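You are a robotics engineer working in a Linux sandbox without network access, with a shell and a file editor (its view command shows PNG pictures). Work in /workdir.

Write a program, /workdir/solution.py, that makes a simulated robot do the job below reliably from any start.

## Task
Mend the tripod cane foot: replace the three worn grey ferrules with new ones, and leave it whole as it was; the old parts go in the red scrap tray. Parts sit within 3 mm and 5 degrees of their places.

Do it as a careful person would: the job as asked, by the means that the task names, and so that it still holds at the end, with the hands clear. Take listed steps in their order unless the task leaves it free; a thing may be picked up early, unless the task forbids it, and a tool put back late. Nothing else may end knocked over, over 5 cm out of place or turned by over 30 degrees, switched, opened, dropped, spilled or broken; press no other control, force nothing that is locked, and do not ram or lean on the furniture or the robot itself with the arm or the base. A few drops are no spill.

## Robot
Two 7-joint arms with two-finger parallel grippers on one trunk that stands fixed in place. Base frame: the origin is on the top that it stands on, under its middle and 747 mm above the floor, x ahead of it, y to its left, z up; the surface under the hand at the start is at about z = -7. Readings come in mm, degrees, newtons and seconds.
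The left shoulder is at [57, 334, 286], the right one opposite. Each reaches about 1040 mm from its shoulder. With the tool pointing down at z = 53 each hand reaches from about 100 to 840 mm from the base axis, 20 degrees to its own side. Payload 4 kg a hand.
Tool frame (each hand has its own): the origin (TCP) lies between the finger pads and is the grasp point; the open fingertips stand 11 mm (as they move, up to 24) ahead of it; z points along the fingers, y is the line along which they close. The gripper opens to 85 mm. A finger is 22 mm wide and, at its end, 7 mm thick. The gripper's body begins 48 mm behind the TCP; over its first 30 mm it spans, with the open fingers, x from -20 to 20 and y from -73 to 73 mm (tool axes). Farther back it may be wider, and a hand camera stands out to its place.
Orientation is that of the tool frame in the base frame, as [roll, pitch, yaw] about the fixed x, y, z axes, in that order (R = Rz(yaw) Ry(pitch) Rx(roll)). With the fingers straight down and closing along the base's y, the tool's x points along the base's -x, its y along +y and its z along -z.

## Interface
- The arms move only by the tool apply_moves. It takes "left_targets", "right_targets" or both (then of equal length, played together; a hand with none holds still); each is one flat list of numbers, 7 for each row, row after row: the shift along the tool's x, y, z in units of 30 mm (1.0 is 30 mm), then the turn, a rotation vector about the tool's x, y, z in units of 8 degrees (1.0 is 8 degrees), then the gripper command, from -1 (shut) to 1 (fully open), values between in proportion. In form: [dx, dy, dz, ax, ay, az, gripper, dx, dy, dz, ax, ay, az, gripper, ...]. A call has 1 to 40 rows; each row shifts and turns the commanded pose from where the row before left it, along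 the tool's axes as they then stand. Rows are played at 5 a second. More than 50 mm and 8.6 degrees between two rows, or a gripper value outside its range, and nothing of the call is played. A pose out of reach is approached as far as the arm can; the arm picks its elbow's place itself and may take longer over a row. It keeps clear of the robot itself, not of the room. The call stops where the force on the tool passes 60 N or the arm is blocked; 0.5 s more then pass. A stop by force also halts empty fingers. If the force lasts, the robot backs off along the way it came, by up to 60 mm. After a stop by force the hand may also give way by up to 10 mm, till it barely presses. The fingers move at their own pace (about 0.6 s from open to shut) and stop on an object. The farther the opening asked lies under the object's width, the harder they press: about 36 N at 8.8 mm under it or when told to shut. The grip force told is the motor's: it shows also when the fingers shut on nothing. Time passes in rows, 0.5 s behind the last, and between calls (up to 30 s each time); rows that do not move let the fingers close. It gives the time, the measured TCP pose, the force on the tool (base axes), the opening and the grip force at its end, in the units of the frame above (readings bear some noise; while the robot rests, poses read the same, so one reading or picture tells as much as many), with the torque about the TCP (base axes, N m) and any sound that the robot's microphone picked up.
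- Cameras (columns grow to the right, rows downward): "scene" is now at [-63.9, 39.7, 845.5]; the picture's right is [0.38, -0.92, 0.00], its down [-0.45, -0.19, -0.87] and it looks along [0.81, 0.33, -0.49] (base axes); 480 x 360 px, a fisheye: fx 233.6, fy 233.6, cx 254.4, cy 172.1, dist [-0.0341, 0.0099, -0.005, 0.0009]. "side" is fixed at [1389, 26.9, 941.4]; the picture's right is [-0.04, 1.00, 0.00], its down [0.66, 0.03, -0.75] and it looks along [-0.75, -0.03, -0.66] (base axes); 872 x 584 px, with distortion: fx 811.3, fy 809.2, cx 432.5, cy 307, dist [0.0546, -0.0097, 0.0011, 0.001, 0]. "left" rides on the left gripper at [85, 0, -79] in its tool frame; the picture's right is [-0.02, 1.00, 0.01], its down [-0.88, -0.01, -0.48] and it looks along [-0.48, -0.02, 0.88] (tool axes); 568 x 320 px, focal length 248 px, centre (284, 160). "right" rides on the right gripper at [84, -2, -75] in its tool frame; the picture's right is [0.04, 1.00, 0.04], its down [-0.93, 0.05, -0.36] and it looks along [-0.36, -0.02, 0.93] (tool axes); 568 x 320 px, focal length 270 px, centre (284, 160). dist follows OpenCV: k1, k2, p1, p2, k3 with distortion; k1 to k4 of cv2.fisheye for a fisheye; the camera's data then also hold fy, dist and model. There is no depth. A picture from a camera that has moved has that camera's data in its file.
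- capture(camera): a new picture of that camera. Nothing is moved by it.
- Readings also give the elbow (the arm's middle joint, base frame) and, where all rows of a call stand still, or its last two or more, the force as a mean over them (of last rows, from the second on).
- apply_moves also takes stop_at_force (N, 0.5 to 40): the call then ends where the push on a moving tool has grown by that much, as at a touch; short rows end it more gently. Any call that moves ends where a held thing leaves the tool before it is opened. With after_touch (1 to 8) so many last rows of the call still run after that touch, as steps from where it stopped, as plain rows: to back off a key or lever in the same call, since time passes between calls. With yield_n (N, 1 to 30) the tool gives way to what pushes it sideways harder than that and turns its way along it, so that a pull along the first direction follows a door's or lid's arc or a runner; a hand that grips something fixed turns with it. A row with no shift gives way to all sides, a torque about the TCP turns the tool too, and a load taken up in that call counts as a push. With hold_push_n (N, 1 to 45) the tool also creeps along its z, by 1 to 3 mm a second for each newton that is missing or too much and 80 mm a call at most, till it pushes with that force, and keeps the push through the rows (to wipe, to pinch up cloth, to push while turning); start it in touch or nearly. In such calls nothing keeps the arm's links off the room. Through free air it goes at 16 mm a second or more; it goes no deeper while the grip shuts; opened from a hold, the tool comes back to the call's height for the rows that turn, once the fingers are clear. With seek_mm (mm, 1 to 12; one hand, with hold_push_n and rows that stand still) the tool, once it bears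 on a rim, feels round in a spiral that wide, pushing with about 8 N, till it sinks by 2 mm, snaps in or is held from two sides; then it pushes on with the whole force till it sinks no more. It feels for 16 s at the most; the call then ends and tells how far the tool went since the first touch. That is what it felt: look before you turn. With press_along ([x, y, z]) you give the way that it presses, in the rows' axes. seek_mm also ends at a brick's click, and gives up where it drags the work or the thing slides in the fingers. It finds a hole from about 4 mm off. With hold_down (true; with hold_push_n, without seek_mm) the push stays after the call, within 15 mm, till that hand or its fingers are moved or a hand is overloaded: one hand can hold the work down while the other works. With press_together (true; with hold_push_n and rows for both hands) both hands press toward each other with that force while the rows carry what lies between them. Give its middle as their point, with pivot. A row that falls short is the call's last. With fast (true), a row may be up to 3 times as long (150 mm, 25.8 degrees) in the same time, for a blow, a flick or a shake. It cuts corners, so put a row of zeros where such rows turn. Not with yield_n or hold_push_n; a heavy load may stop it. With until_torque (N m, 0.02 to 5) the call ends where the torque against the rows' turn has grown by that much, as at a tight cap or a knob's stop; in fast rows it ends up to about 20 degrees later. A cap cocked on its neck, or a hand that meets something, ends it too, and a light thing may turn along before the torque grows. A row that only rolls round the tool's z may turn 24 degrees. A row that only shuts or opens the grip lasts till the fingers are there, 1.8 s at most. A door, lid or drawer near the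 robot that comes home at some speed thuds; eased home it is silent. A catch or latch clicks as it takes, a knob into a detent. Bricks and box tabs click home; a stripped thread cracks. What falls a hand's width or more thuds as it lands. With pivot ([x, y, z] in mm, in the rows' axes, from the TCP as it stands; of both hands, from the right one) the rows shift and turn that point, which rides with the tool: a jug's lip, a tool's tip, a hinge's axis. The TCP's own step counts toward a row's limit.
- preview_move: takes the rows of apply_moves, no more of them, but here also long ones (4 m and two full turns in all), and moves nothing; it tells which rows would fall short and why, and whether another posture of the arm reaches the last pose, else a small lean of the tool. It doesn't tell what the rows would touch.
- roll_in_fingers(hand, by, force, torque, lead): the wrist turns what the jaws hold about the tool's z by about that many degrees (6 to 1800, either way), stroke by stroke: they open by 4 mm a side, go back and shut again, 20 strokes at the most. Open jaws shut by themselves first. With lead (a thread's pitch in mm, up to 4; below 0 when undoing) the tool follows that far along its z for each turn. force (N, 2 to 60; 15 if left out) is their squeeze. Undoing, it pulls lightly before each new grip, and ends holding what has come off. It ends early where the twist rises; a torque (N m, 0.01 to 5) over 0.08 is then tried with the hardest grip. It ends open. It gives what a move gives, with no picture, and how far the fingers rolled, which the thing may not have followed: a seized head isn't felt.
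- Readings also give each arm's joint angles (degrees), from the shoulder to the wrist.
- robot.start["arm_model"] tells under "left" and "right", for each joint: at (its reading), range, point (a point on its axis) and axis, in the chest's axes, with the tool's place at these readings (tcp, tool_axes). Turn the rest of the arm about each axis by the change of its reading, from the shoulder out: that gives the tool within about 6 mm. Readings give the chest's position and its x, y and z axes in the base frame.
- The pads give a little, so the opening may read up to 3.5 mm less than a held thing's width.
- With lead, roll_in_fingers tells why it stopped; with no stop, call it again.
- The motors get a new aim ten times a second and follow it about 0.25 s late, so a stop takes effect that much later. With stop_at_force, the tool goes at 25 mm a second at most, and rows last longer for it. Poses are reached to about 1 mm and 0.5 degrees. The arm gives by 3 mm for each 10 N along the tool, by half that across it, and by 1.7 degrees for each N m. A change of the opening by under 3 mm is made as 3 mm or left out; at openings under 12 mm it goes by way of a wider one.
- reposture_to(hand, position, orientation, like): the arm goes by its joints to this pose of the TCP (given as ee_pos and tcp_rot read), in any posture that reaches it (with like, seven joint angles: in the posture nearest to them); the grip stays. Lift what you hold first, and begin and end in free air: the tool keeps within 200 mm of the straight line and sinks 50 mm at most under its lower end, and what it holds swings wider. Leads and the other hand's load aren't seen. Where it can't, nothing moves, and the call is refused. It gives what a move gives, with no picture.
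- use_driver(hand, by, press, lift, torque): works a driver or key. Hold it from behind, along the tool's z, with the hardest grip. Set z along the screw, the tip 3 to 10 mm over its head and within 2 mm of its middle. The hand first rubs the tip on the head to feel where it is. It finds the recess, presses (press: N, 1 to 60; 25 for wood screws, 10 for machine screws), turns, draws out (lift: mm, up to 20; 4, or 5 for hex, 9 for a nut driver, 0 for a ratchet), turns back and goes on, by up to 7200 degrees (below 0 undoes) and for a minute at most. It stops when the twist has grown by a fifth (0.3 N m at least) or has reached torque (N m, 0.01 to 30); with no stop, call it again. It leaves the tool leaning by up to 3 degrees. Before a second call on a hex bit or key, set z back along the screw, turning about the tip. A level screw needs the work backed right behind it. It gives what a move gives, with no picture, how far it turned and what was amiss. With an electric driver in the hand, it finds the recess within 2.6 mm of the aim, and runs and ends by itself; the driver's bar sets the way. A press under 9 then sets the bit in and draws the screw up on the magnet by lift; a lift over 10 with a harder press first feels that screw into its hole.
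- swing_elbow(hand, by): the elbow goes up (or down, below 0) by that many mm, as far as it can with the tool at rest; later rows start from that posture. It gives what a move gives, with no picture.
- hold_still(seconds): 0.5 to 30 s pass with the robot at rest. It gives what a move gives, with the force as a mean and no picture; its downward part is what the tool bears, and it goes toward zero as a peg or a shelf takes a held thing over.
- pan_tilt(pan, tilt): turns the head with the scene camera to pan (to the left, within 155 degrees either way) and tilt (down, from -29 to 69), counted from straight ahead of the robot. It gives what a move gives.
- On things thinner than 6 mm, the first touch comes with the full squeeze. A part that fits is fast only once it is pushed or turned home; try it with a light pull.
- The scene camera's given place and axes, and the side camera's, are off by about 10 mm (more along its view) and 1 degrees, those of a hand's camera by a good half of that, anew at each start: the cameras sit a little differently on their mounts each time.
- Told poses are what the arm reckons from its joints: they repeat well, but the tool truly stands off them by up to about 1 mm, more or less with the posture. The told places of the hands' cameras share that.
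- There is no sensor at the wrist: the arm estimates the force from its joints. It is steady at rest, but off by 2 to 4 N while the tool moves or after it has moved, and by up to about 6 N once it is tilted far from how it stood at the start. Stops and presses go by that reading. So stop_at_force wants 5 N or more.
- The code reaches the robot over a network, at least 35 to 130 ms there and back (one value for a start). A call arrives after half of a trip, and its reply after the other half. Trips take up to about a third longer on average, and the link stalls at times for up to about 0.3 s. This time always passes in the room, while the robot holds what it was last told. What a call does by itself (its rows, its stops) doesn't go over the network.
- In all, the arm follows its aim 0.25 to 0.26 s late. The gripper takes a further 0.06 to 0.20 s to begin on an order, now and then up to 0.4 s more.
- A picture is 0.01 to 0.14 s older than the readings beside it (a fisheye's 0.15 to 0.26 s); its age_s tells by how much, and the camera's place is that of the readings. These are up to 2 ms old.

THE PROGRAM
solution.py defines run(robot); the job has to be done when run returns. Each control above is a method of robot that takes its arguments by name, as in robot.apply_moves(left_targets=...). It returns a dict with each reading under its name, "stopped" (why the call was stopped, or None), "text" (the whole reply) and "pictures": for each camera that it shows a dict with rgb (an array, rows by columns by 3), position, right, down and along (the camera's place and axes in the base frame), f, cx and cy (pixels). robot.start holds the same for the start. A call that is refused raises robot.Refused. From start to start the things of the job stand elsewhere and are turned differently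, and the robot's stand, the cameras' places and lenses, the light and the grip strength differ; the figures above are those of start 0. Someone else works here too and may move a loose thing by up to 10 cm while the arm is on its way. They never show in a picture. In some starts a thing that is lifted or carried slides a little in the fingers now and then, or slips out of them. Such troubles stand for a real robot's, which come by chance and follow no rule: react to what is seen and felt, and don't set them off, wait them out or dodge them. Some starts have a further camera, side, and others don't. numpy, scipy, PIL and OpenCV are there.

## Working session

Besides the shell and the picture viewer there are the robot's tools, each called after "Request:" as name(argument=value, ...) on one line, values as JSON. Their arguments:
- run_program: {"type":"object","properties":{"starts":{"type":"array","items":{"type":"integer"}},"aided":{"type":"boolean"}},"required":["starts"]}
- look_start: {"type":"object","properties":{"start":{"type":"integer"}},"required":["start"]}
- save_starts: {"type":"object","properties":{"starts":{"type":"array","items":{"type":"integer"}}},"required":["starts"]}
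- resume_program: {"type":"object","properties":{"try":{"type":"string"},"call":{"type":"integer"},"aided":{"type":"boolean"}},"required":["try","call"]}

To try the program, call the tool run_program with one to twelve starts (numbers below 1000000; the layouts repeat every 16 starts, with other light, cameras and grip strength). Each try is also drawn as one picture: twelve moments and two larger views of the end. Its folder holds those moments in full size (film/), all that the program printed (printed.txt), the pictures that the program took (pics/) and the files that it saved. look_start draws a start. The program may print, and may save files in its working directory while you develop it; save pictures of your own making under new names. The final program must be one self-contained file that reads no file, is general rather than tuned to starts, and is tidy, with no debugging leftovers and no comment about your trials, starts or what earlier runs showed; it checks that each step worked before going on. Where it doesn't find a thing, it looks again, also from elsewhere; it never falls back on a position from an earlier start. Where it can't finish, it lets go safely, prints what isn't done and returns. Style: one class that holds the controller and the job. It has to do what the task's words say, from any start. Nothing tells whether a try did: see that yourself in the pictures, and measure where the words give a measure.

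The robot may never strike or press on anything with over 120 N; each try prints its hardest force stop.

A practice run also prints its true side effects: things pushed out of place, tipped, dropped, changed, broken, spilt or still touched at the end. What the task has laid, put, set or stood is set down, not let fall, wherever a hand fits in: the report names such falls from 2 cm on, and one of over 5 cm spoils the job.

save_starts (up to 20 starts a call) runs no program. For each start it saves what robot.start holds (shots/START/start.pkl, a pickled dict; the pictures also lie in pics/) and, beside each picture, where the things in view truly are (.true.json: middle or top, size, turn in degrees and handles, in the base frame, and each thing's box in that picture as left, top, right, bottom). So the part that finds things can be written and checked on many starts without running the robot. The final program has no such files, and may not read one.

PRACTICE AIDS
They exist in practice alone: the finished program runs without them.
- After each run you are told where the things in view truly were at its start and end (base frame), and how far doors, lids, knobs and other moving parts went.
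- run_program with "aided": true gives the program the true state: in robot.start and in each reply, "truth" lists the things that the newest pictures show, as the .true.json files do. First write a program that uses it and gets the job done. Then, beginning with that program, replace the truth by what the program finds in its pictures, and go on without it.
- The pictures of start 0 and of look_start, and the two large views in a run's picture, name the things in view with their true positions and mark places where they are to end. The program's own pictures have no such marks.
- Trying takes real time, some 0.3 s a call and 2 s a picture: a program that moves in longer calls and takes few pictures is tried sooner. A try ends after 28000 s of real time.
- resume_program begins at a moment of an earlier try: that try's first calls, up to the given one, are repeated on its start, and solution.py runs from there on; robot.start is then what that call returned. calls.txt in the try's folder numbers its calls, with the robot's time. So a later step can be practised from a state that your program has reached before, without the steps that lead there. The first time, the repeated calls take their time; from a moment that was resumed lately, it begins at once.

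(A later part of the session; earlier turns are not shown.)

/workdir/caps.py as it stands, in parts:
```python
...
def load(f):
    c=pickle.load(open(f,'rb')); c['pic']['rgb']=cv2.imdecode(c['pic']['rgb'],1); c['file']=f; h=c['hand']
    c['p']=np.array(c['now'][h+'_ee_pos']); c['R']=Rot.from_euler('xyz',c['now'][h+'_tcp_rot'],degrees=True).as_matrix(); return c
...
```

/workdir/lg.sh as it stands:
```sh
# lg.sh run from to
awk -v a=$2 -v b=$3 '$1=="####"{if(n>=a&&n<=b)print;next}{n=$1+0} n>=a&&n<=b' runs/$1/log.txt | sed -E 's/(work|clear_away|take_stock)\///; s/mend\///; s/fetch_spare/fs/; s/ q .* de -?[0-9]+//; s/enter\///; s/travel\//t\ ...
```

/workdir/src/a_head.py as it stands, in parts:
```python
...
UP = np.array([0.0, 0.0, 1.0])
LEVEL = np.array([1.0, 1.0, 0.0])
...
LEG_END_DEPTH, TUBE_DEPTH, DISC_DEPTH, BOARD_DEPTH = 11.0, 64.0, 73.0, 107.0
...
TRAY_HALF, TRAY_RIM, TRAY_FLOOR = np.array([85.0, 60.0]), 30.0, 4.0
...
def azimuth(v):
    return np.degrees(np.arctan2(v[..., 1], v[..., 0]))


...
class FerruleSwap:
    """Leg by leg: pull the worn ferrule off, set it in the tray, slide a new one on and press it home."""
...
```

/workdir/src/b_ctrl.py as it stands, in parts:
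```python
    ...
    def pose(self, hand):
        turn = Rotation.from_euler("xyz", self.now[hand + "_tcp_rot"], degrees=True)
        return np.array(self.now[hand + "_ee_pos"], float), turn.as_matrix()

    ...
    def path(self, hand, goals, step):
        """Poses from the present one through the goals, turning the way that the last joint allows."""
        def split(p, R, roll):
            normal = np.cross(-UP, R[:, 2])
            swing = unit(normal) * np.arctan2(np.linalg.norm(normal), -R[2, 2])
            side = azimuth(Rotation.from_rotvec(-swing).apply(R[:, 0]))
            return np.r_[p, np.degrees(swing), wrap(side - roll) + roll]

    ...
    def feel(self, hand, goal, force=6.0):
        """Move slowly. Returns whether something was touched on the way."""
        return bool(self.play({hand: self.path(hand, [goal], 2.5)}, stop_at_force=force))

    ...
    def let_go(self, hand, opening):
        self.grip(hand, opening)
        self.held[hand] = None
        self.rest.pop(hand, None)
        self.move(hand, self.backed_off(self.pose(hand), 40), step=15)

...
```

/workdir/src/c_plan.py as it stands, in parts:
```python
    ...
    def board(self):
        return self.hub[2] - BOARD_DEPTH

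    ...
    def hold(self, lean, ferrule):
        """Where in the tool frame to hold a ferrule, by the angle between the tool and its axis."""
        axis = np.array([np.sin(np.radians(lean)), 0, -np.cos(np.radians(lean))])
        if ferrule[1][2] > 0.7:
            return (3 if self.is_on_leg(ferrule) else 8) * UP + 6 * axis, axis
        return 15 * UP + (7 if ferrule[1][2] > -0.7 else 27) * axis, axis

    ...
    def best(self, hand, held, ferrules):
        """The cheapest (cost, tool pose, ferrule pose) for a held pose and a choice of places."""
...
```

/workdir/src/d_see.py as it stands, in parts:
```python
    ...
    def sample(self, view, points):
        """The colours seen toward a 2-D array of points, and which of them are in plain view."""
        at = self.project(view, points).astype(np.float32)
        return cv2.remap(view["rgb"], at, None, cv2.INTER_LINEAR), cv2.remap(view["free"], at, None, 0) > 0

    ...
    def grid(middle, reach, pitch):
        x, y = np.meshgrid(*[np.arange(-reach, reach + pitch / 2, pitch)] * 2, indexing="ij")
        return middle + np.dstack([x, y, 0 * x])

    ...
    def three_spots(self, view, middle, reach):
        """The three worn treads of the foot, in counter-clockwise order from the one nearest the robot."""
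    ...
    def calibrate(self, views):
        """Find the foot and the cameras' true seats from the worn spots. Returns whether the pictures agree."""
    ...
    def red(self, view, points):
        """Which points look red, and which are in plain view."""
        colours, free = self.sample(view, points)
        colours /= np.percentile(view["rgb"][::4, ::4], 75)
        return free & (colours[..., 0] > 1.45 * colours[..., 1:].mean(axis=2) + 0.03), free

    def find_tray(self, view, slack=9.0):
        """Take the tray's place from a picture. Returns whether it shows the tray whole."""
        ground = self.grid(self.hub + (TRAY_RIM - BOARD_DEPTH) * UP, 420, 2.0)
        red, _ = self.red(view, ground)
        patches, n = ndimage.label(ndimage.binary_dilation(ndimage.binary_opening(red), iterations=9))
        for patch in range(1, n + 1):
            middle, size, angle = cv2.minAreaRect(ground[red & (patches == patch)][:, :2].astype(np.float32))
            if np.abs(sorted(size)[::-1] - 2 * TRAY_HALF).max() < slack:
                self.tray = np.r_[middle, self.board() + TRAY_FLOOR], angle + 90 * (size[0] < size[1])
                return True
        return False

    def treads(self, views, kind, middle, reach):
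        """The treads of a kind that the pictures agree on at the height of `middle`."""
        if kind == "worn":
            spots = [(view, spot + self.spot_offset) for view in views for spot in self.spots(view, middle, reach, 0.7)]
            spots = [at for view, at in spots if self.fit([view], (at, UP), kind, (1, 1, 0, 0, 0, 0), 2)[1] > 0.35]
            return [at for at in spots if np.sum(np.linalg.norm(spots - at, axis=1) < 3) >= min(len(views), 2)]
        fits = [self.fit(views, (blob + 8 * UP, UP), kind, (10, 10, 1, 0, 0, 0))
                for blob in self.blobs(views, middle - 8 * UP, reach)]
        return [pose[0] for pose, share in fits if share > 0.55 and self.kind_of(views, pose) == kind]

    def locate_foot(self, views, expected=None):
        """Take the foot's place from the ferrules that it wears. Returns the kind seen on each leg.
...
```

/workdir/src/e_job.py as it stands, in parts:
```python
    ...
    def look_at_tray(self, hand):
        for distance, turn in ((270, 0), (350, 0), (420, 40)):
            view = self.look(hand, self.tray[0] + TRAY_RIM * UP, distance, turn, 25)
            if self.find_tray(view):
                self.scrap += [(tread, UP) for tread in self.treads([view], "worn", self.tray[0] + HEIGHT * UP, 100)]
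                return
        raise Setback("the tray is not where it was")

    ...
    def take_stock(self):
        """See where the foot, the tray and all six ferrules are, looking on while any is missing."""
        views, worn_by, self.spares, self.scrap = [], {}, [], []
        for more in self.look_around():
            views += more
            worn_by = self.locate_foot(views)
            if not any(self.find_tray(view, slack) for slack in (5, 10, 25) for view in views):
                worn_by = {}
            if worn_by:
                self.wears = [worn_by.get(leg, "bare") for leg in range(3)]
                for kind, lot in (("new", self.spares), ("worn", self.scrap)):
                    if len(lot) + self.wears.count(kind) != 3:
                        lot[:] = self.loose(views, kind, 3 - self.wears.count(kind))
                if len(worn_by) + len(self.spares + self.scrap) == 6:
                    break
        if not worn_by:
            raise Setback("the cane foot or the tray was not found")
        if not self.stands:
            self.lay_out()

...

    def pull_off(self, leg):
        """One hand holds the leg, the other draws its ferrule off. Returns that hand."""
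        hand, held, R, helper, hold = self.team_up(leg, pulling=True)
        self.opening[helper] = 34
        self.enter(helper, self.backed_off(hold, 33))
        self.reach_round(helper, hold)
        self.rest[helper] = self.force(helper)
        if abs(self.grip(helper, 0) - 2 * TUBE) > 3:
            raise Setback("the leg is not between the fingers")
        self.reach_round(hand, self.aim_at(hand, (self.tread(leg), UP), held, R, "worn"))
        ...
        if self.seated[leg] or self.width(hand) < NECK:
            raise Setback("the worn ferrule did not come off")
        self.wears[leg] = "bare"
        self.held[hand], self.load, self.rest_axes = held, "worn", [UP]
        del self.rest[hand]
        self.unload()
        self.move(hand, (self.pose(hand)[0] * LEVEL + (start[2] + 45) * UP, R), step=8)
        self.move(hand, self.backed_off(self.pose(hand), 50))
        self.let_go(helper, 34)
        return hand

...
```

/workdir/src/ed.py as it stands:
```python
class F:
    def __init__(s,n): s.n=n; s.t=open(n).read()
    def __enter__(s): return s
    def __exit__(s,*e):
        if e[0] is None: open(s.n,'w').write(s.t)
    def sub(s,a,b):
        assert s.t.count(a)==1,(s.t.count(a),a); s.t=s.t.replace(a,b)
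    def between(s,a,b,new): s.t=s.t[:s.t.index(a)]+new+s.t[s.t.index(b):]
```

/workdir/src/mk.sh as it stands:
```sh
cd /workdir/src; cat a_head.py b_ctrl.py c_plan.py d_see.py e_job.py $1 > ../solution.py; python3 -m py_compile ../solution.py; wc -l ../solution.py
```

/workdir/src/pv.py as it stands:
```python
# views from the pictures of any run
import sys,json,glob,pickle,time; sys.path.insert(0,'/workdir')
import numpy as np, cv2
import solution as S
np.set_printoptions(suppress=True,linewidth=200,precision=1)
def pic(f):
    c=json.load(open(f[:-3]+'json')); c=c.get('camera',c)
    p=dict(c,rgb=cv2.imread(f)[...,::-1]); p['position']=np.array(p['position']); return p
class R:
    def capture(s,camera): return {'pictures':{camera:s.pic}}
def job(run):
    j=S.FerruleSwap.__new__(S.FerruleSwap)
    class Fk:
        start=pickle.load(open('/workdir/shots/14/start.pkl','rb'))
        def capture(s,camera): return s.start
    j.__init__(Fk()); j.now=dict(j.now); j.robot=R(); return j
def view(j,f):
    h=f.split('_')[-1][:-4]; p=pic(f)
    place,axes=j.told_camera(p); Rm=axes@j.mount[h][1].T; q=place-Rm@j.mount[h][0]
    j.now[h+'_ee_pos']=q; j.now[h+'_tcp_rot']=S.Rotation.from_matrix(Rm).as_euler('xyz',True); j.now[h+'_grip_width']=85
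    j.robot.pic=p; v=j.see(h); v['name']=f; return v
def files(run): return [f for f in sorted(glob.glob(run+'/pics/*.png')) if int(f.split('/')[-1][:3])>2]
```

View /workdir/m0.png

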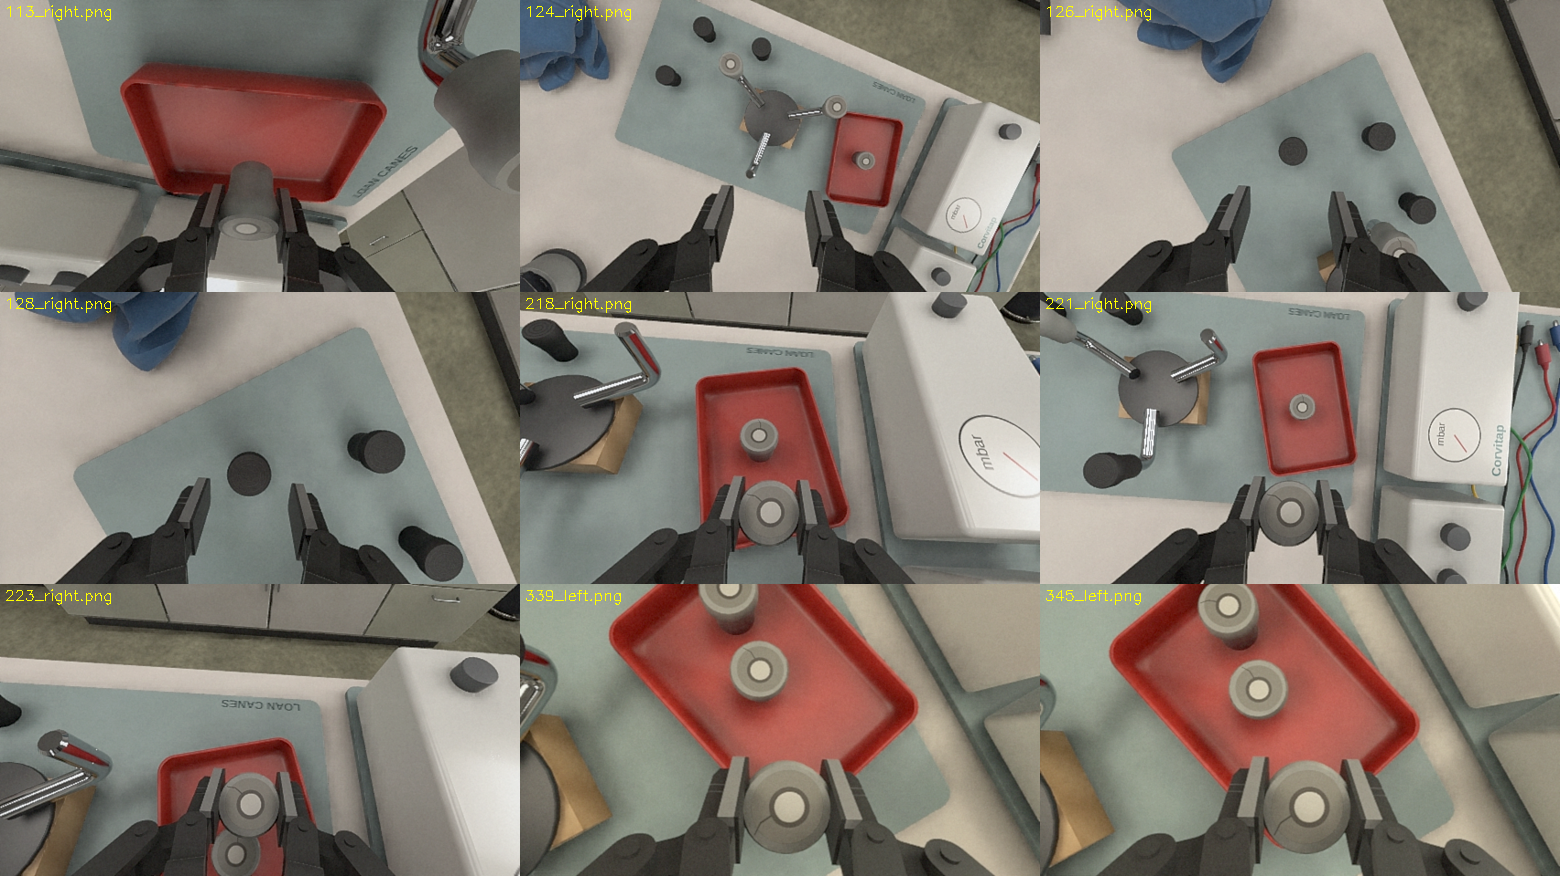

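```bash
cd /workdir/src; cat > t18.py <<'E'
from pv import *
from scipy import ndimage
import os
def surveyed(run):
    fs=files(run); j=job(run)
    for k in range(10):
        v=view(j,fs[k]); (x,y)=((520, 0), (520, 160), (520, -160), (380, 0), (660, 0))[k//2]; m=np.array([x,y,112.])
        t=j.three_spots(v,m,300)
        if t is not None: break
    V=[view(j,f) for f in fs[k+1:k+9]]
    if os.path.exists(run+'/cal2.pkl'):
        j.hub,j.yaw,j.mount_error,j.spot_offset=pickle.load(open(run+'/cal2.pkl','rb'))
    else:
        j.hub=t.mean(0); j.yaw=S.azimuth(t[0]-j.hub); assert j.calibrate(V)
        pickle.dump((j.hub,j.yaw,j.mount_error,j.spot_offset),open(run+'/cal2.pkl','wb'))
    return j,V
if __name__=='__main__':
  for run in sys.argv[1:]:
    j,V=surveyed(run); ims=[]
    for v in V:
        ground=j.grid(j.hub+(S.TRAY_RIM-S.BOARD_DEPTH)*S.UP,420,2.0); red,_=j.red(v,ground)
        patches,n=ndimage.label(ndimage.binary_dilation(ndimage.binary_opening(red),iterations=9))
        o=[]
        for p in range(1,n+1):
            mid,size,ang=cv2.minAreaRect(ground[red&(patches==p)][:,:2].astype('f4'))
            if max(size)>90: o.append((np.array(mid),np.array(sorted(size)[::-1]),round(ang+90*(size[0]<size[1]))%180))
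        print(v['name'][-13:],o)
        im=j.sample(v,ground)[0].astype('u1'); im[red&~ndimage.binary_erosion(red)]=(0,255,0); ims.append(cv2.resize(im[170:340,50:260],None,fx=2,fy=2))
    cv2.imwrite('/workdir/m0.png',np.vstack([np.hstack(ims[:4]),np.hstack(ims[4:])])[...,::-1])
E
python3 t18.py /workdir/runs/033_start56789
```

```text
/012_left.png [(array([ 650.5, -132.8]), array([163.5,  89.3]), 167)]
/014_left.png [(array([ 587.1, -133.8]), array([128.9,   8.1]), 42)]
/017_left.png [(array([ 617.7, -168.2]), array([170.1, 118.5]), 44)]
/022_left.png [(array([ 627.5, -178.5]), array([171.1, 127.3]), 45)]
029_right.png [(array([ 628., -179.]), array([168.3, 125.9]), 45)]
034_right.png [(array([ 627.9, -178.9]), array([169.3, 124.8]), 44)]
036_right.png [(array([ 628.5, -178.5]), array([166.9, 125.9]), 45)]
041_right.png [(array([ 628., -180.]), array([169.7, 124.5]), 45)]
```

View /workdir/m0.png

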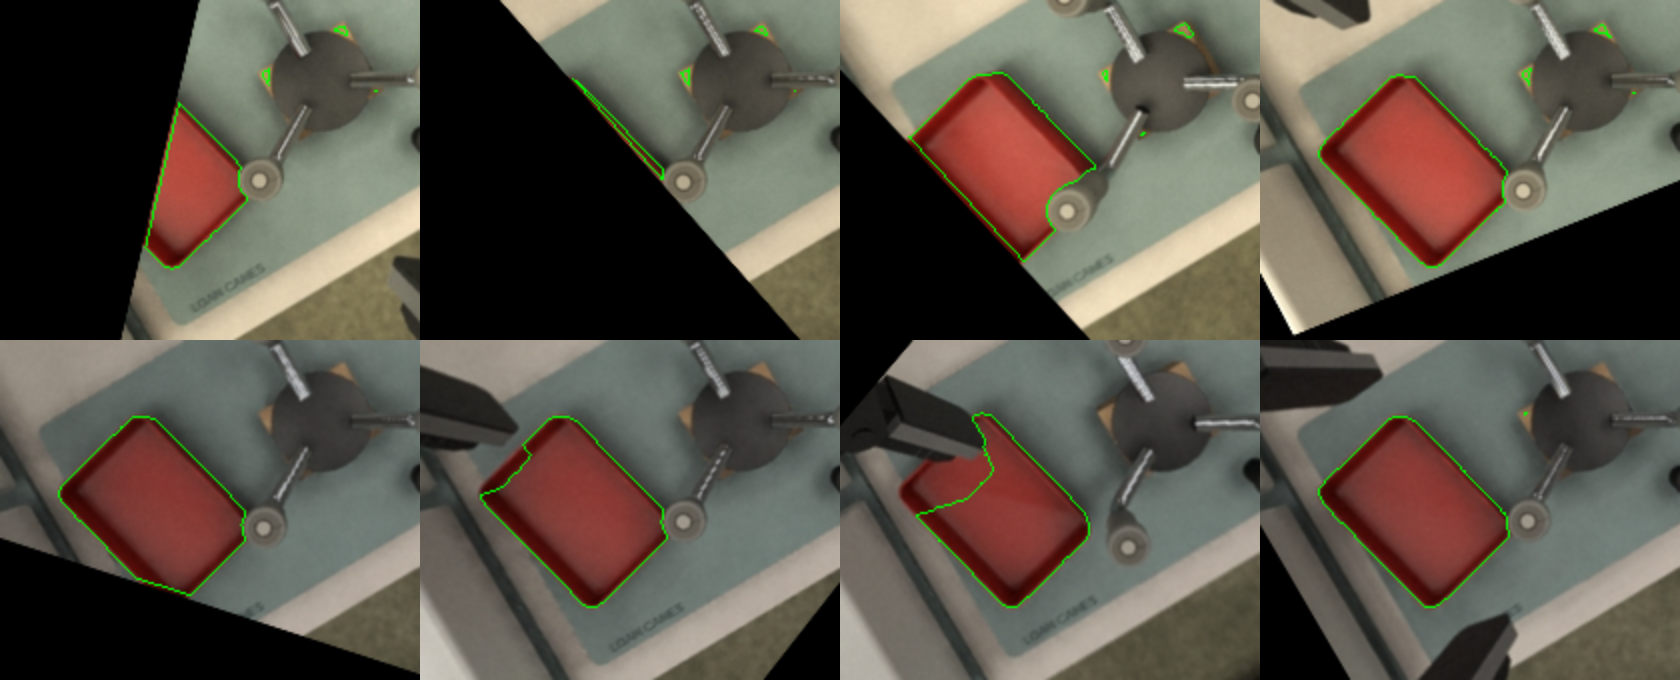

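```bash
cd /workdir/src; mkdir -p old/r030; cp a_head.py b_ctrl.py c_plan.py d_see.py e_job.py old/r030/; cat > /tmp/e.py <<'E'
import sys; sys.path.insert(0,'/workdir/src')
from ed import F
with F('d_see.py') as f:
    f.between('    def find_tray(','    def treads(','''    def find_tray(self, views, slack):
        """Take the tray's place from the picture that shows it best. Returns whether any shows it at about its size."""
        ground, choices = self.grid(self.hub + (TRAY_RIM - BOARD_DEPTH) * UP, 420, 2.0), []
        for view in views:
            red, free = self.red(view, ground)
            patches, n = ndimage.label(ndimage.binary_dilation(ndimage.binary_opening(red), iterations=9))
            for patch in (patches == label for label in range(1, n + 1)):
                middle, size, angle = cv2.minAreaRect(ground[red & patch][:, :2].astype(np.float32))
                misfit = np.abs(sorted(size)[::-1] - 2 * TRAY_HALF).max()
                if misfit < slack:
                    tray = np.r_[middle, self.board() + TRAY_FLOOR], angle + 90 * (size[0] < size[1])
                    choices.append((misfit + 100 * np.mean(~free[patch]), tray))
        if choices:
            self.tray = min(choices, key=lambda choice: choice[0])[1]
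        return bool(choices)

''')
with F('e_job.py') as f:
    f.sub('if self.find_tray(view):','if self.find_tray([view], 9):')
    f.sub('''            worn_by = self.locate_foot(views)
            if not any(self.find_tray(view, slack) for slack in (5, 10, 25) for view in views):
                worn_by = {}
''','''            worn_by = self.locate_foot(views) if self.find_tray(views, 25) else {}
''')
    f.sub('''    def pull_off(self, leg):
''','''    def put_back(self, hand, hold):
        """The foot creeps on its block while it is worked on; slide it back by the leg that a hand has hold of."""
        (middle, angle), p = self.bench, self.pose(hand)[0]
        turn = Rotation.from_euler("z", angle - self.yaw, degrees=True).as_matrix()
        shift = (middle + turn @ (hold[0] - self.hub) - p) * LEVEL
        if np.linalg.norm(shift) < 15:
            self.feel(hand, (p + shift, turn @ hold[1]), 12)

    def pull_off(self, leg):
''')
    f.sub('''        self.let_go(helper, 34)
''','''        self.put_back(helper, hold)
        self.let_go(helper, 34)
''')
E
python3 /tmp/e.py && sh mk.sh && awk 'length>120' ../solution.py; cat > t19.py <<'E'
from t18 import *
import importlib.util
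from multiprocessing import Pool
sp=importlib.util.spec_from_file_location('O','/workdir/src/old/clean_030.py'); O=importlib.util.module_from_spec(sp); sp.loader.exec_module(O)
T={0:(607,-198),1:(476,-228),2:(487,-210),3:(590,-166),4:(487,-188),5:(629,-181),6:(578,-231),7:(486,-230),8:(499,-187),9:(553,-227),10:(531,-218),11:(506,-151),12:(611,-94),13:(488,-196),14:(515,-234),15:(472,-205)}
def one(run):
    try: j,V=surveyed(run)
    except Exception as e: return run[-9:]+' skip'
    t=T[int(run.split('start')[1])%16]; o=[]
    for W in (V,[V[i] for i in (1,2,5,6)]):
        a=any(O.FerruleSwap.find_tray(j,v,s) for s in (5,10,25) for v in W); o.append(np.linalg.norm(j.tray[0][:2]-t) if a else -1)
        a=j.find_tray(W,25); o.append(np.linalg.norm(j.tray[0][:2]-t) if a else -1)
    return run.split('start')[1]+' %.0f>%.0f %.0f>%.0f'%tuple(o)
if __name__=='__main__':
    runs=[r for r in sorted(glob.glob('/workdir/runs/02[349]*')+glob.glob('/workdir/runs/03[013]*')) if '029_start8006' not in r]
    with Pool(4) as P: print('; '.join(P.map(one,runs)))
E
OMP_NUM_THREADS=1 python3 t19.py
```

```text
1327 ../solution.py
4800 2>3 2>3; 4801 5>4 4>4; 4802 3>4 3>3; 4803 3>3 3>3; 4804 4>4 4>4; 4805 4>4 4>4; 4806 2>3 2>4; 4807 5>5 4>4; 4809 3>5 4>4; 4811 4>4 4>7; 4813 3>4 3>3; 4815 3>3 4>4; 6400 2>1 2>2; 6401 3>3 4>4; 6402 3>3 3>3; 6403 2>3 2>2; 6404 3>3 4>4; 6405 4>4 3>3; 6406 1>3 1>3; 6407 2>3 2>4; 6408 5>4 5>5; 6410 2>2 2>3; 6412 2>4 2>4; 6414 1>4 1>5; 8000 2>3 2>8; 8002 3>3 7>7; 8003 1>3 1>4; 8004 4>4 4>4; 8005 3>3 3>3; 8007 4>3 3>3; 8009 1>3 1>6; 8011 4>3 4>4; 8013 4>4 4>4; 8015 3>3 3>3; 8019 2>5 2>2; 8006 3>4 3>4; 9600 3>3 3>3; 9601 3>3 4>4; 9602 3>3 4>4; 9603 2>3 2>4; 9604 3>3 3>4; 9605 3>3 3>3; 9606 3>4 3>4; 9607 2>3 3>8; 9608 3>3 7>3; 9610 1>4 1>4; 9612 2>4 2>4; 9614 2>2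 1>4; 11209 3>4 4>7; 11211 4>4 4>4; 11213 1>3 1>4; 11215 22>2 22>4; 23456 3>3 2>4; 34567 5>5 5>5; 45678 3>4 4>4; 56789 17>1 17>2; 67890 2>3 3>3; 78901 4>4 5>5; 89012 4>3 4>4; 90123 2>4 4>3
```

```bash
cd /workdir/src; cat > t20.py <<'E'
from t19 import *
def cands(run):
    j,V=surveyed(run); out=[]
    ground=j.grid(j.hub+(S.TRAY_RIM-S.BOARD_DEPTH)*S.UP,420,2.0)
    for k,v in enumerate(V):
        red,free=j.red(v,ground)
        patches,n=ndimage.label(ndimage.binary_dilation(ndimage.binary_opening(red),iterations=9))
        for p in range(1,n+1):
            mid,size,ang=cv2.minAreaRect(ground[red&(patches==p)][:,:2].astype('f4'))
            d=sorted(size)[::-1]-2*S.TRAY_HALF
            if abs(d).max()<25: out.append((k,*(np.array(mid)-T[int(run.split('start')[1])%16]),*d,np.mean(~free[patches==p])))
    return np.array(out)
if __name__=='__main__':
    if not os.path.exists('/tmp/c.pkl'):
        runs=[r for r in sorted(glob.glob('/workdir/runs/02[349]*')+glob.glob('/workdir/runs/03[013]*')) if '029_start8006' not in r]
        with Pool(4) as P: pickle.dump(P.map(cands,runs),open('/tmp/c.pkl','wb'))
    C=pickle.load(open('/tmp/c.pkl','rb')); A=np.vstack(C); print('whole',np.median(A[A[:,5]<0.005],axis=0))
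    for wm,wh,wd in ((1,0,0),(1,30,0),(1,60,0),(1,100,0),(1,0,1),(1,0,2),(1,30,1),(0,0,1),(1,0,3)):
        r=[]
        for sub in (range(8),(1,2,5,6)):
            e=[]
            for c in C:
                c=c[np.isin(c[:,0],sub)]; D=np.linalg.norm(c[:,None,1:3]-c[:,1:3],axis=2).mean(1)
                i=np.argmin(wm*abs(c[:,3:5]).max(1)+wh*c[:,5]+wd*D); e.append(np.linalg.norm(c[i,1:3]))
            r+=[np.mean(e),*np.sort(e)[-3:]]
        print(wm,wh,wd,np.array(r))
E
OMP_NUM_THREADS=1 python3 t20.py
```

```text
whole [ 3.  -0.7  3.6  0.2  7.2  0. ]
1 0 0 [ 3.2  6.  17.1 21.7  3.7  7.5 17.1 21.7]
1 30 0 [ 3.4  4.6  4.8 17.1  3.2  4.7  5.  17.1]
1 60 0 [ 3.3  4.6  4.8  5.   3.9  5.   6.8 17.1]
1 100 0 [3.4 4.8 5.  5.  4.  7.2 7.7 8. ]
1 0 1 [2.7 4.4 4.5 6.  3.1 4.7 5.  5.5]
1 0 2 [ 2.8  4.4  4.5  6.   3.6  5.   5.5 31.2]
1 30 1 [3.2 4.4 4.5 4.8 3.1 4.6 4.7 5. ]
0 0 1 [ 3.7  4.8  5.   5.1  5.9 10.8 12.  31.2]
1 0 3 [ 3.1  4.5  4.5  6.   3.7  5.5  6.6 31.2]
```

```bash
cd /workdir/src; cat > /tmp/e.py <<'E'
import sys; sys.path.insert(0,'/workdir/src')
from ed import F
with F('d_see.py') as f:
    f.between('    def find_tray(','    def treads(','''    def find_tray(self, views, slack):
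        """Take the tray's place from the picture that shows it best. Returns whether any shows it at about its size."""
        ground, choices = self.grid(self.hub + (TRAY_RIM - BOARD_DEPTH) * UP, 420, 2.0), []
        for view in views:
            red, free = self.red(view, ground)
            patches, n = ndimage.label(ndimage.binary_dilation(ndimage.binary_opening(red), iterations=9))
            for patch in (patches == label for label in range(1, n + 1)):
                middle, size, angle = cv2.minAreaRect(ground[red & patch][:, :2].astype(np.float32))
                misfit = np.abs(sorted(size)[::-1] - 2 * TRAY_HALF).max()
                if misfit < slack:
                    choices.append((misfit + 30 * np.mean(~free[patch]), middle, angle + 90 * (size[0] < size[1])))
        if choices:
            doubts, middles, angles = zip(*choices)
            best = np.argmin(doubts + cdist(middles, middles).mean(axis=1))
            self.tray = np.r_[middles[best], self.board() + TRAY_FLOOR], angles[best]
        return bool(choices)

''')
E
python3 /tmp/e.py && sh mk.sh && awk 'length>120' ../solution.py; OMP_NUM_THREADS=1 python3 t19.py | tr ';' '\n' | awk '{split($2,a,">");split($3,b,">"); if(a[2]>m)m=a[2]; if(b[2]>m)m=b[2]; n++} END{print n,m}'; sh mk.sh z_dev.py
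```

```text
1328 ../solution.py
60 5
1380 ../solution.py
```

Request:
run_program(starts=[90123,11211,11215,9608])

```text
start 90123: the program ran to its end; ended at 956 s after 535 calls; force stops 0; side effects: qc new1 on the floor; picture: runs/034_start90123/film.png
truly, at the start (base frame, mm): new black ferrule middle [700.0, 115.0, 23.0], turned 144.0 degrees; new black ferrule middle [666.0, 54.0, 23.0], turned 138.0 degrees; new black ferrule middle [428.0, 212.0, 23.0], turned -64.0 degrees; worn grey ferrule middle [590.0, -56.0, 93.0], turned 86.0 degrees; worn grey ferrule middle [601.0, 107.0, 93.0], turned 86.0 degrees; worn grey ferrule middle [454.0, 36.0, 93.0], turned 86.0 degrees; scrap top [506.0, -151.0, 8.0], turned -94.0 degrees; red scrap tray middle [506.0, -151.0, 19.0], turned -94.0 degrees; tripod cane foot middle [525.0, 31.0, 53.0], turned 86.0 degrees; cane repair board middle [549.0, 29.0, 14.0], turned 86.0 degrees; suction unit middle [558.0, -338.0, 53.0], turned -4.0 degrees; muscle stimulator middle [298.0, -319.0, 53.0], turned -4.0 degrees; blue shorts middle [571.0, 468.0, 27.0], its own corners (two of the hem, then the upper outer ends) [[621.0, 456.0, -4.0], [623.0, 575.0, -4.0], [516.0, 596.0, -1.0], [480.0, 449.0, -3.0]], the middle of its top edge [558.0, 548.0, -4.0], 19% lying open; green lead middle [422.0, -416.0, 7.0]; electrotherapy board middle [421.0, -418.0, -1.0], turned -4.0 degrees; yellow lead middle [409.0, -455.0, 7.0]
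truly, at the end (base frame, mm): new black ferrule middle [591.0, -58.0, 93.0], turned 114.0 degrees; new black ferrule middle [1040.0, 154.0, -730.0], turned 179.0 degrees; new black ferrule middle [456.0, 36.0, 93.0], turned -65.0 degrees; worn grey ferrule middle [549.0, -136.0, 27.0], turned 41.0 degrees; worn grey ferrule middle [459.0, -129.0, 27.0], turned 109.0 degrees; worn grey ferrule middle [506.0, -132.0, 27.0], turned 56.0 degrees; scrap top [507.0, -151.0, 8.0], turned -94.0 degrees; suction unit middle [558.0, -338.0, 53.0], turned -4.0 degrees; green lead middle [422.0, -416.0, 7.0]; electrotherapy board middle [421.0, -418.0, -1.0], turned -4.0 degrees; blue shorts middle [571.0, 468.0, 27.0], its own corners (two of the hem, then the upper outer ends) [[621.0, 456.0, -4.0], [623.0, 575.0, -4.0], [516.0, 596.0, -1.0], [480.0, 449.0, -3.0]], the middle of its top edge [558.0, 548.0, -4.0], 19% lying open; yellow lead middle [409.0, -455.0, 7.0]; muscle stimulator middle [298.0, -319.0, 53.0], turned -4.0 degrees; black lead middle [419.0, -487.0, 13.0]; red lead middle [419.0, -498.0, 7.0]; blue lead middle [413.0, -540.0, 7.0]
292 Setback: stopped in row 6 (right hand): the held thing left the tool; the commanded pose is now the measured one
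535 Not done: 1 of the legs lack a new ferrule that is pressed home
535 end ['new', 'new', 'bare'] cpu 99

start 11211: the program ran to its end; ended at 602 s after 375 calls; force stops 0; side effects: none; picture: runs/034_start11211/film.png
truly, at the start (base frame, mm): new black ferrule middle [700.0, 115.0, 23.0], turned 144.0 degrees; new black ferrule middle [666.0, 54.0, 23.0], turned 138.0 degrees; new black ferrule middle [428.0, 212.0, 23.0], turned -64.0 degrees; worn grey ferrule middle [590.0, -56.0, 93.0], turned 86.0 degrees; worn grey ferrule middle [601.0, 107.0, 93.0], turned 86.0 degrees; worn grey ferrule middle [454.0, 35.0, 93.0], turned 86.0 degrees; scrap top [506.0, -151.0, 8.0], turned -94.0 degrees; red scrap tray middle [506.0, -151.0, 19.0], turned -94.0 degrees; tripod cane foot middle [525.0, 30.0, 53.0], turned 86.0 degrees; cane repair board middle [549.0, 29.0, 14.0], turned 86.0 degrees; suction unit middle [557.0, -338.0, 53.0], turned -4.0 degrees; muscle stimulator middle [298.0, -319.0, 53.0], turned -4.0 degrees; blue shorts middle [571.0, 468.0, 27.0], its own corners (two of the hem, then the upper outer ends) [[621.0, 456.0, -4.0], [623.0, 575.0, -4.0], [516.0, 596.0, -1.0], [480.0, 449.0, -3.0]], the middle of its top edge [558.0, 548.0, -4.0], 19% lying open; green lead middle [422.0, -416.0, 7.0]
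truly, at the end (base frame, mm): new black ferrule middle [593.0, -56.0, 93.0], turned 123.0 degrees; new black ferrule middle [603.0, 108.0, 93.0], turned 172.0 degrees; new black ferrule middle [456.0, 34.0, 93.0], turned -61.0 degrees; worn grey ferrule middle [558.0, -136.0, 27.0], turned 42.0 degrees; worn grey ferrule middle [463.0, -130.0, 27.0], turned 118.0 degrees; worn grey ferrule middle [509.0, -134.0, 27.0], turned 56.0 degrees; scrap top [509.0, -151.0, 8.0], turned -94.0 degrees; suction unit middle [557.0, -338.0, 53.0], turned -4.0 degrees; green lead middle [422.0, -416.0, 7.0]; electrotherapy board middle [421.0, -418.0, -1.0], turned -4.0 degrees; yellow lead middle [413.0, -456.0, 7.0]; blue shorts middle [571.0, 468.0, 27.0], its own corners (two of the hem, then the upper outer ends) [[621.0, 456.0, -4.0], [623.0, 575.0, -4.0], [516.0, 596.0, -1.0], [480.0, 449.0, -3.0]], the middle of its top edge [558.0, 548.0, -4.0], 19% lying open; muscle stimulator middle [298.0, -319.0, 53.0], turned -4.0 degrees; black lead middle [419.0, -487.0, 13.0]; red lead middle [418.0, -498.0, 7.0]; blue lead middle [413.0, -541.0, 7.0]
293 Setback: a new ferrule is not where it was
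375 Done: the new ferrules are fitted and the worn ones are in the scrap tray.
375 end ['new', 'new', 'new'] cpu 13

start 11215: the program ran to its end; ended at 508 s after 316 calls; force stops 0; side effects: none; picture: runs/034_start11215/film.png
truly, at the start (base frame, mm): new black ferrule middle [601.0, -47.0, 20.0], turned -123.0 degrees; new black ferrule middle [415.0, 205.0, 20.0], turned -48.0 degrees; new black ferrule middle [544.0, 250.0, 20.0], turned 101.0 degrees; worn grey ferrule middle [520.0, -90.0, 90.0], turned 99.0 degrees; worn grey ferrule middle [494.0, 72.0, 90.0], turned 99.0 degrees; worn grey ferrule middle [366.0, -31.0, 90.0], turned 99.0 degrees; scrap top [472.0, -205.0, 5.0], turned -71.0 degrees; blue shorts middle [382.0, 417.0, 24.0], its own corners (two of the hem, then the upper outer ends) [[434.0, 416.0, -7.0], [409.0, 533.0, -7.0], [300.0, 529.0, -4.0], [298.0, 377.0, -6.0]], the middle of its top edge [352.0, 492.0, -7.0], 19% lying open; tripod cane foot middle [436.0, -20.0, 50.0], turned 99.0 degrees; red scrap tray middle [472.0, -205.0, 16.0], turned -71.0 degrees; suction unit middle [552.0, -371.0, 50.0], turned 9.0 degrees; cane repair board middle [460.0, -16.0, 11.0], turned 99.0 degrees; muscle stimulator middle [295.0, -412.0, 50.0], turned 9.0 degrees
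truly, at the end (base frame, mm): new black ferrule middle [494.0, 72.0, 90.0], turned -123.0 degrees; new black ferrule middle [519.0, -90.0, 90.0], turned -60.0 degrees; new black ferrule middle [367.0, -31.0, 90.0], turned 58.0 degrees; worn grey ferrule middle [524.0, -203.0, 24.0], turned 54.0 degrees; worn grey ferrule middle [420.0, -207.0, 24.0], turned 174.0 degrees; worn grey ferrule middle [468.0, -192.0, 24.0], turned -171.0 degrees; scrap top [472.0, -205.0, 5.0], turned -71.0 degrees; suction unit middle [552.0, -371.0, 50.0], turned 9.0 degrees; blue shorts middle [382.0, 417.0, 24.0], its own corners (two of the hem, then the upper outer ends) [[434.0, 416.0, -7.0], [409.0, 533.0, -7.0], [300.0, 529.0, -4.0], [298.0, 377.0, -6.0]], the middle of its top edge [352.0, 492.0, -7.0], 19% lying open; muscle stimulator middle [295.0, -412.0, 50.0], turned 9.0 degrees; green lead middle [429.0, -493.0, 6.0]; electrotherapy board middle [438.0, -480.0, -4.0], turned 9.0 degrees; yellow lead middle [436.0, -510.0, 6.0]; green plug middle [598.0, -450.0, 8.0], turned 81.0 degrees; red scrap tray middle [472.0, -205.0, 16.0], turned -71.0 degrees; yellow plug middle [632.0, -432.0, 9.0], turned 27.0 degrees
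316 Done: the new ferrules are fitted and the worn ones are in the scrap tray.
316 end ['new', 'new', 'new'] cpu 11

start 9608: the program ran to its end; ended at 643 s after 406 calls; force stops 0; side effects: none; picture: runs/034_start9608/film.png
truly, at the start (base frame, mm): new black ferrule middle [683.0, 157.0, 10.0], turned -179.0 degrees; new black ferrule middle [636.0, 92.0, 20.0], turned -128.0 degrees; new black ferrule middle [466.0, 167.0, 20.0], turned 86.0 degrees; worn grey ferrule middle [557.0, -66.0, 90.0], turned 88.0 degrees; worn grey ferrule middle [562.0, 98.0, 90.0], turned 88.0 degrees; worn grey ferrule middle [418.0, 20.0, 90.0], turned 88.0 degrees; scrap top [499.0, -187.0, 5.0], turned -90.0 degrees; red scrap tray middle [499.0, -187.0, 16.0], turned -90.0 degrees; tripod cane foot middle [489.0, 18.0, 50.0], turned 88.0 degrees; suction unit middle [537.0, -348.0, 50.0], turned -2.0 degrees; cane repair board middle [513.0, 18.0, 11.0], turned 88.0 degrees; muscle stimulator middle [277.0, -341.0, 50.0], turned -2.0 degrees; green lead middle [406.0, -431.0, 4.0]; electrotherapy board middle [404.0, -434.0, -4.0], turned -2.0 degrees; yellow lead middle [395.0, -460.0, 6.0]
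truly, at the end (base frame, mm): new black ferrule middle [559.0, -66.0, 90.0], turned 163.0 degrees; new black ferrule middle [564.0, 98.0, 90.0], turned -98.0 degrees; new black ferrule middle [419.0, 21.0, 90.0], turned 71.0 degrees; worn grey ferrule middle [547.0, -199.0, 24.0], turned -166.0 degrees; worn grey ferrule middle [451.0, -171.0, 24.0], turned 119.0 degrees; worn grey ferrule middle [501.0, -170.0, 24.0], turned 14.0 degrees; scrap top [499.0, -187.0, 5.0], turned -90.0 degrees; suction unit middle [537.0, -348.0, 50.0], turned -2.0 degrees; blue shorts middle [517.0, 457.0, 24.0], its own corners (two of the hem, then the upper outer ends) [[567.0, 447.0, -7.0], [564.0, 567.0, -7.0], [457.0, 583.0, -4.0], [427.0, 434.0, -6.0]], the middle of its top edge [501.0, 536.0, -7.0], 19% lying open; green lead middle [406.0, -431.0, 4.0]; electrotherapy board middle [404.0, -434.0, -4.0], turned -2.0 degrees; yellow lead middle [395.0, -460.0, 6.0]; muscle stimulator middle [277.0, -341.0, 50.0], turned -2.0 degrees; black lead middle [412.0, -498.0, 8.0]; yellow plug middle [580.0, -472.0, 8.0], turned -118.0 degrees; red lead middle [402.0, -525.0, 4.0]
296 Setback: a new ferrule is no longer in the fingers
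406 Done: the new ferrules are fitted and the worn ones are in the scrap tray.
406 end ['new', 'new', 'new'] cpu 18
```

```bash
cd /workdir; sh lg.sh 034_start90123 281 294 230; echo; sh lg.sh 034_start9608 283 298 230; grep -h "put_back" runs/034*/log.txt | cut -c1-200 | head -5; grep -h "left the tool" runs/02[3-8]*/log.txt | sed -E 's/ q .* de -?[0-9]+//' | cut -c1-220
```

```text
281 fs/look_at_foot/look/see right 
282 t451 fs/pick_up/aim_at/t/move r p 653 29 177 r 180 -20 60 F -2 3 3 w 50 0  
283 fs/pick_up/aim_at/see right 
284 t452 fs/pick_up/aim_at/move r p 661 44 88 r 180 -20 60 F -2 2 1 w 50 0  
285 fs/pick_up/aim_at/see right 
286 t453 fs/pick_up/reach_round/move r p 661 45 74 r -180 -20 60 F -3 1 2 w 50 0  
287 t456 fs/pick_up/reach_round/feel r p 664 50 41 r -180 -20 60 F -3 3 2 w 50 0  
288 t457 fs/pick_up/reach_round/move r p 665 49 42 r 180 -20 60 F -4 2 1 w 50 0  
289 t458 fs/pick_up/grip r p 664 50 44 r 180 -20 60 F -3 2 3 w 31 5  
290 t460 fs/pick_up/move r p 659 41 102 r 180 -20 60 F -2 2 -0 w 31 5  
291 fs/pick_up/in_hand/see right 
292 t462 slide_on/t/move r p 588 45 182 r -180 -19 60 F -2 2 3 w 30 0 row 6 (right hand): the held thing left the tool ['heard: thud']
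#### Setback: row 6 (right hand): the held thing left the tool; the commanded pose is now the measured one
293 t464 move r p 587 45 222 r 180 -19 60 F -4 3 0 w 30 0  ['heard: thud']
294 in_hand/see right 

283 t450 discard/set_down/let_go/grip l p 449 -170 40 r -180 -30 -15 F 2 1 2 w 46 0  
284 t451 discard/set_down/let_go/move l p 439 -167 79 r -180 -30 -15 F 2 -0 0 w 46 0  
285 t454 fs/look_at_foot/look/t/move l p 477 61 304 r 180 -20 -50 F 1 1 1 w 46 0  
286 fs/look_at_foot/look/see left 
287 t456 fs/pick_up/aim_at/t/move l p 625 98 172 r 180 -10 -30 F 2 -1 2 w 50 0  
288 fs/pick_up/aim_at/see left 
289 t457 fs/pick_up/aim_at/move l p 632 95 84 r 180 -10 -30 F 2 1 1 w 50 0  
290 fs/pick_up/aim_at/see left 
291 t458 fs/pick_up/reach_round/move l p 632 95 71 r -180 -10 -30 F 1 0 -0 w 50 0  
292 t462 fs/pick_up/reach_round/feel l p 634 95 38 r 180 -10 -30 F 1 0 -0 w 50 0  
293 t462 fs/pick_up/reach_round/move l p 633 93 38 r -180 -10 -30 F 1 -0 -1 w 50 0  
294 t464 fs/pick_up/grip l p 634 93 38 r -180 -10 -30 F 2 -0 -1 w 30 0  
295 t465 fs/pick_up/move l p 629 96 98 r -180 -10 -30 F 1 -2 -1 w 30 0  
296 fs/pick_up/in_hand/see left 
#### Setback: a new ferrule is no longer in the fingers
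297 t469 park/t/move l p 470 371 269 r 180 -20 -20 F 2 1 1 w 30 0  
298 t472 look_around/look_again/t/move l p 491 46 291 r -180 -15 -49 F 2 -0 0 w 85 0  
83 t147 work/mend/pull_off/put_back/feel r p 493.6 28.8 62.7 r -169 26 1 F 3 -0 2 w 16.0 47  
175 t290 work/mend/pull_off/put_back/feel l p 571.6 -15.7 61.1 r -180 -42 -64 F 2 -3 2 w 16.0 47  
277 t442 work/mend/pull_off/put_back/feel r p 578.9 70.9 60.7 r 180 -50 57 F 3 -3 2 w 16.0 47  
62 t112 work/mend/pull_off/put_back/feel l p 405.4 -25.3 61.3 r -180 42 9 F -0 -1 4 w 15.9 32  
150 t247 work/mend/pull_off/put_back/feel l p 493.9 -57.2 58.9 r -180 -50 -51 F 0 -2 3 w 15.9 31  
263 t428 work/mend/slide_on/travel/move l p 588.9 120.7 185.4 r 180 -19 -57 F -0 -0 0 w 30.0 4 stopped in row 7 (left hand): the held thing left the tool 
#### Setback: stopped in row 7 (left hand): the held thing left the tool; the commanded pose is now the measured one
87 t152 work/mend/fetch_spare/pick_up/grip r p 411.8 215.5 44.6 r -180 -20 90 F -2 -1 3 w 31.7 4 stopped in row 2 (right hand): the held thing left the tool 
247 t391 work/mend/fetch_spare/pick_up/grip l p 564.1 75.6 43.5 r -180 -20 -105 F 0 1 -1 w 31.7 3 stopped in row 2 (left hand): the held thing left the tool 
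86 t147 work/mend/slide_on/travel/move r p 516.3 190.9 130.7 r 180 -20 75 F 3 -3 -2 w 31.7 0 stopped in row 2 (right hand): the held thing left the tool 
#### Setback: stopped in row 2 (right hand): the held thing left the tool; the commanded pose is now the measured one
328 t517 work/mend/slide_on/travel/move l p 545.7 111.0 178.9 r -180 -19 -76 F 1 -2 -0 w 30.4 0 stopped in row 5 (left hand): the held thing left the tool 
#### Setback: stopped in row 5 (left hand): the held thing left the tool; the commanded pose is now the measured one
279 t450 work/mend/fetch_spare/pick_up/grip r p 508.8 215.1 38.8 r 180 -20 75 F -1 -1 1 w 31.9 5 stopped in row 2 (right hand): the held thing left the tool 
310 t503 work/mend/fetch_spare/pick_up/grip l p 563.8 149.3 32.9 r 180 42 90 F -1 1 1 w 31.7 1 stopped in row 2 (left hand): the held thing left the tool 
165 t276 work/mend/fetch_spare/pick_up/grip l p 694.9 192.2 39.6 r 180 -20 -45 F -1 -0 2 w 31.2 6 stopped in row 2 (left hand): the held thing left the tool 
166 t278 work/mend/fetch_spare/pick_up/grip l p 694.8 192.3 39.8 r 180 -20 -45 F 0 -0 1 w 31.2 6 stopped in row 2 (left hand): the held thing left the tool 
167 t279 work/mend/fetch_spare/pick_up/grip l p 694.7 192.5 40.1 r 180 -20 -45 F 0 -0 1 w 31.2 7 stopped in row 2 (left hand): the held thing left the tool 
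168 t280 work/mend/fetch_spare/pick_up/grip l p 694.6 192.7 40.6 r 180 -20 -45 F -0 -0 2 w 29.2 19 stopped in row 2 (left hand): the held thing left the tool 
169 t281 work/mend/fetch_spare/pick_up/grip l p 694.5 192.9 41.0 r 180 -20 -45 F -0 0 3 w 28.9 16 stopped in row 2 (left hand): the held thing left the tool 
80 t144 work/mend/fetch_spare/pick_up/grip r p 520.4 205.2 39.6 r 180 -20 75 F 0 -0 1 w 32.3 20 stopped in row 2 (right hand): the held thing left the tool 
81 t145 work/mend/fetch_spare/pick_up/grip r p 520.5 205.3 40.3 r 180 -20 75 F -1 -0 2 w 30.7 26 stopped in row 2 (right hand): the held thing left the tool 
82 t146 work/mend/fetch_spare/pick_up/grip r p 520.5 205.0 40.3 r 180 -20 75 F -0 0 0 w 32.3 8 stopped in row 2 (right hand): the held thing left the tool 
169 t280 work/mend/fetch_spare/pick_up/grip l p 610.6 147.4 42.5 r 180 -20 -60 F -2 2 1 w 32.0 18 stopped in row 2 (left hand): the held thing left the tool 
170 t282 work/mend/fetch_spare/pick_up/grip l p 610.6 147.5 42.7 r 180 -20 -60 F -2 2 1 w 32.8 8 stopped in row 2 (left hand): the held thing left the tool 
171 t283 work/mend/fetch_spare/pick_up/grip l p 610.7 147.5 43.1 r 180 -20 -60 F -2 2 1 w 32.8 7 stopped in row 2 (left hand): the held thing left the tool 
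283 t468 work/mend/fetch_spare/pick_up/grip l p 602.4 -20.1 41.0 r -180 -20 -90 F 0 1 2 w 32.8 7 stopped in row 2 (left hand): the held thing left the tool 
284 t469 work/mend/fetch_spare/pick_up/grip l p 602.5 -19.9 41.6 r -180 -20 -90 F -0 2 3 w 31.2 21 stopped in row 2 (left hand): the held thing left the tool 
206 t330 work/mend/fetch_spare/pick_up/move l p 607.0 154.6 101.5 r -180 -20 -60 F 2 0 1 w 22.1 0 stopped in row 4 (left hand): the held thing left the tool 
#### Setback: stopped in row 4 (left hand): the held thing left the tool; the commanded pose is now the measured one
44 t78 work/secure/pick_up/grip l p 685.1 141.8 46.0 r -180 -20 -76 F -2 -2 0 w 22.8 27 stopped in row 2 (left hand): the held thing left the tool 
45 t79 work/secure/pick_up/grip l p 684.8 141.6 46.0 r -180 -20 -76 F -2 -2 1 w 28.0 16 stopped in row 2 (left hand): the held thing left the tool 
217 t333 work/mend/fetch_spare/pick_up/grip r p 428.5 191.7 47.1 r -180 -20 90 F -1 -1 2 w 27.6 11 stopped in row 2 (right hand): the held thing left the tool 
218 t334 work/mend/fetch_spare/pick_up/grip r p 428.7 191.5 47.3 r -180 -20 90 F -1 -2 3 w 28.7 13 stopped in row 2 (right hand): the held thing left the tool 
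91 t157 work/mend/fetch_spare/pick_up/grip r p 377.9 139.3 43.5 r -180 -20 105 F 0 0 1 w 31.2 7 stopped in row 2 (right hand): the held thing left the tool 
92 t158 work/mend/fetch_spare/pick_up/grip r p 378.0 139.1 43.8 r -180 -20 105 F -0 0 0 w 30.4 8 stopped in row 2 (right hand): the held thing left the tool 
94 t160 work/mend/fetch_spare/pick_up/grip r p 378.1 138.9 44.4 r -180 -20 105 F -0 -0 1 w 27.3 23 stopped in row 2 (right hand): the held thing left the tool 
96 t163 work/mend/fetch_spare/pick_up/move r p 380.8 128.8 103.3 r -180 -20 105 F -1 1 -1 w 26.0 1 stopped in row 4 (right hand): the held thing left the tool 
#### Setback: stopped in row 4 (right hand): the held thing left the tool; the commanded pose is now the measured one
224 t353 work/mend/fetch_spare/pick_up/grip r p 610.6 -39.8 42.7 r 180 -20 60 F -1 0 -1 w 30.7 6 stopped in row 2 (right hand): the held thing left the tool 
225 t354 work/mend/fetch_spare/pick_up/grip r p 610.6 -39.9 42.9 r 180 -20 60 F -1 0 0 w 30.4 12 stopped in row 2 (right hand): the held thing left the tool 
228 t358 work/mend/fetch_spare/pick_up/move r p 605.4 -48.8 102.5 r 180 -20 60 F 2 1 0 w 26.8 0 stopped in row 4 (right hand): the held thing left the tool 
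#### Setback: stopped in row 4 (right hand): the held thing left the tool; the commanded pose is now the measured one
255 t404 work/mend/fetch_spare/pick_up/grip l p 378.9 140.1 42.0 r -180 -20 -90 F 2 -1 1 w 31.2 7 stopped in row 2 (left hand): the held thing left the tool 
256 t405 work/mend/fetch_spare/pick_up/grip l p 378.9 140.2 42.2 r -180 -20 -90 F 2 -0 1 w 30.7 7 stopped in row 2 (left hand): the held thing left the tool 
257 t406 work/mend/fetch_spare/pick_up/grip l p 378.9 140.4 42.3 r -180 -20 -90 F 2 -1 1 w 30.7 8 stopped in row 2 (left hand): the held thing left the tool 
```

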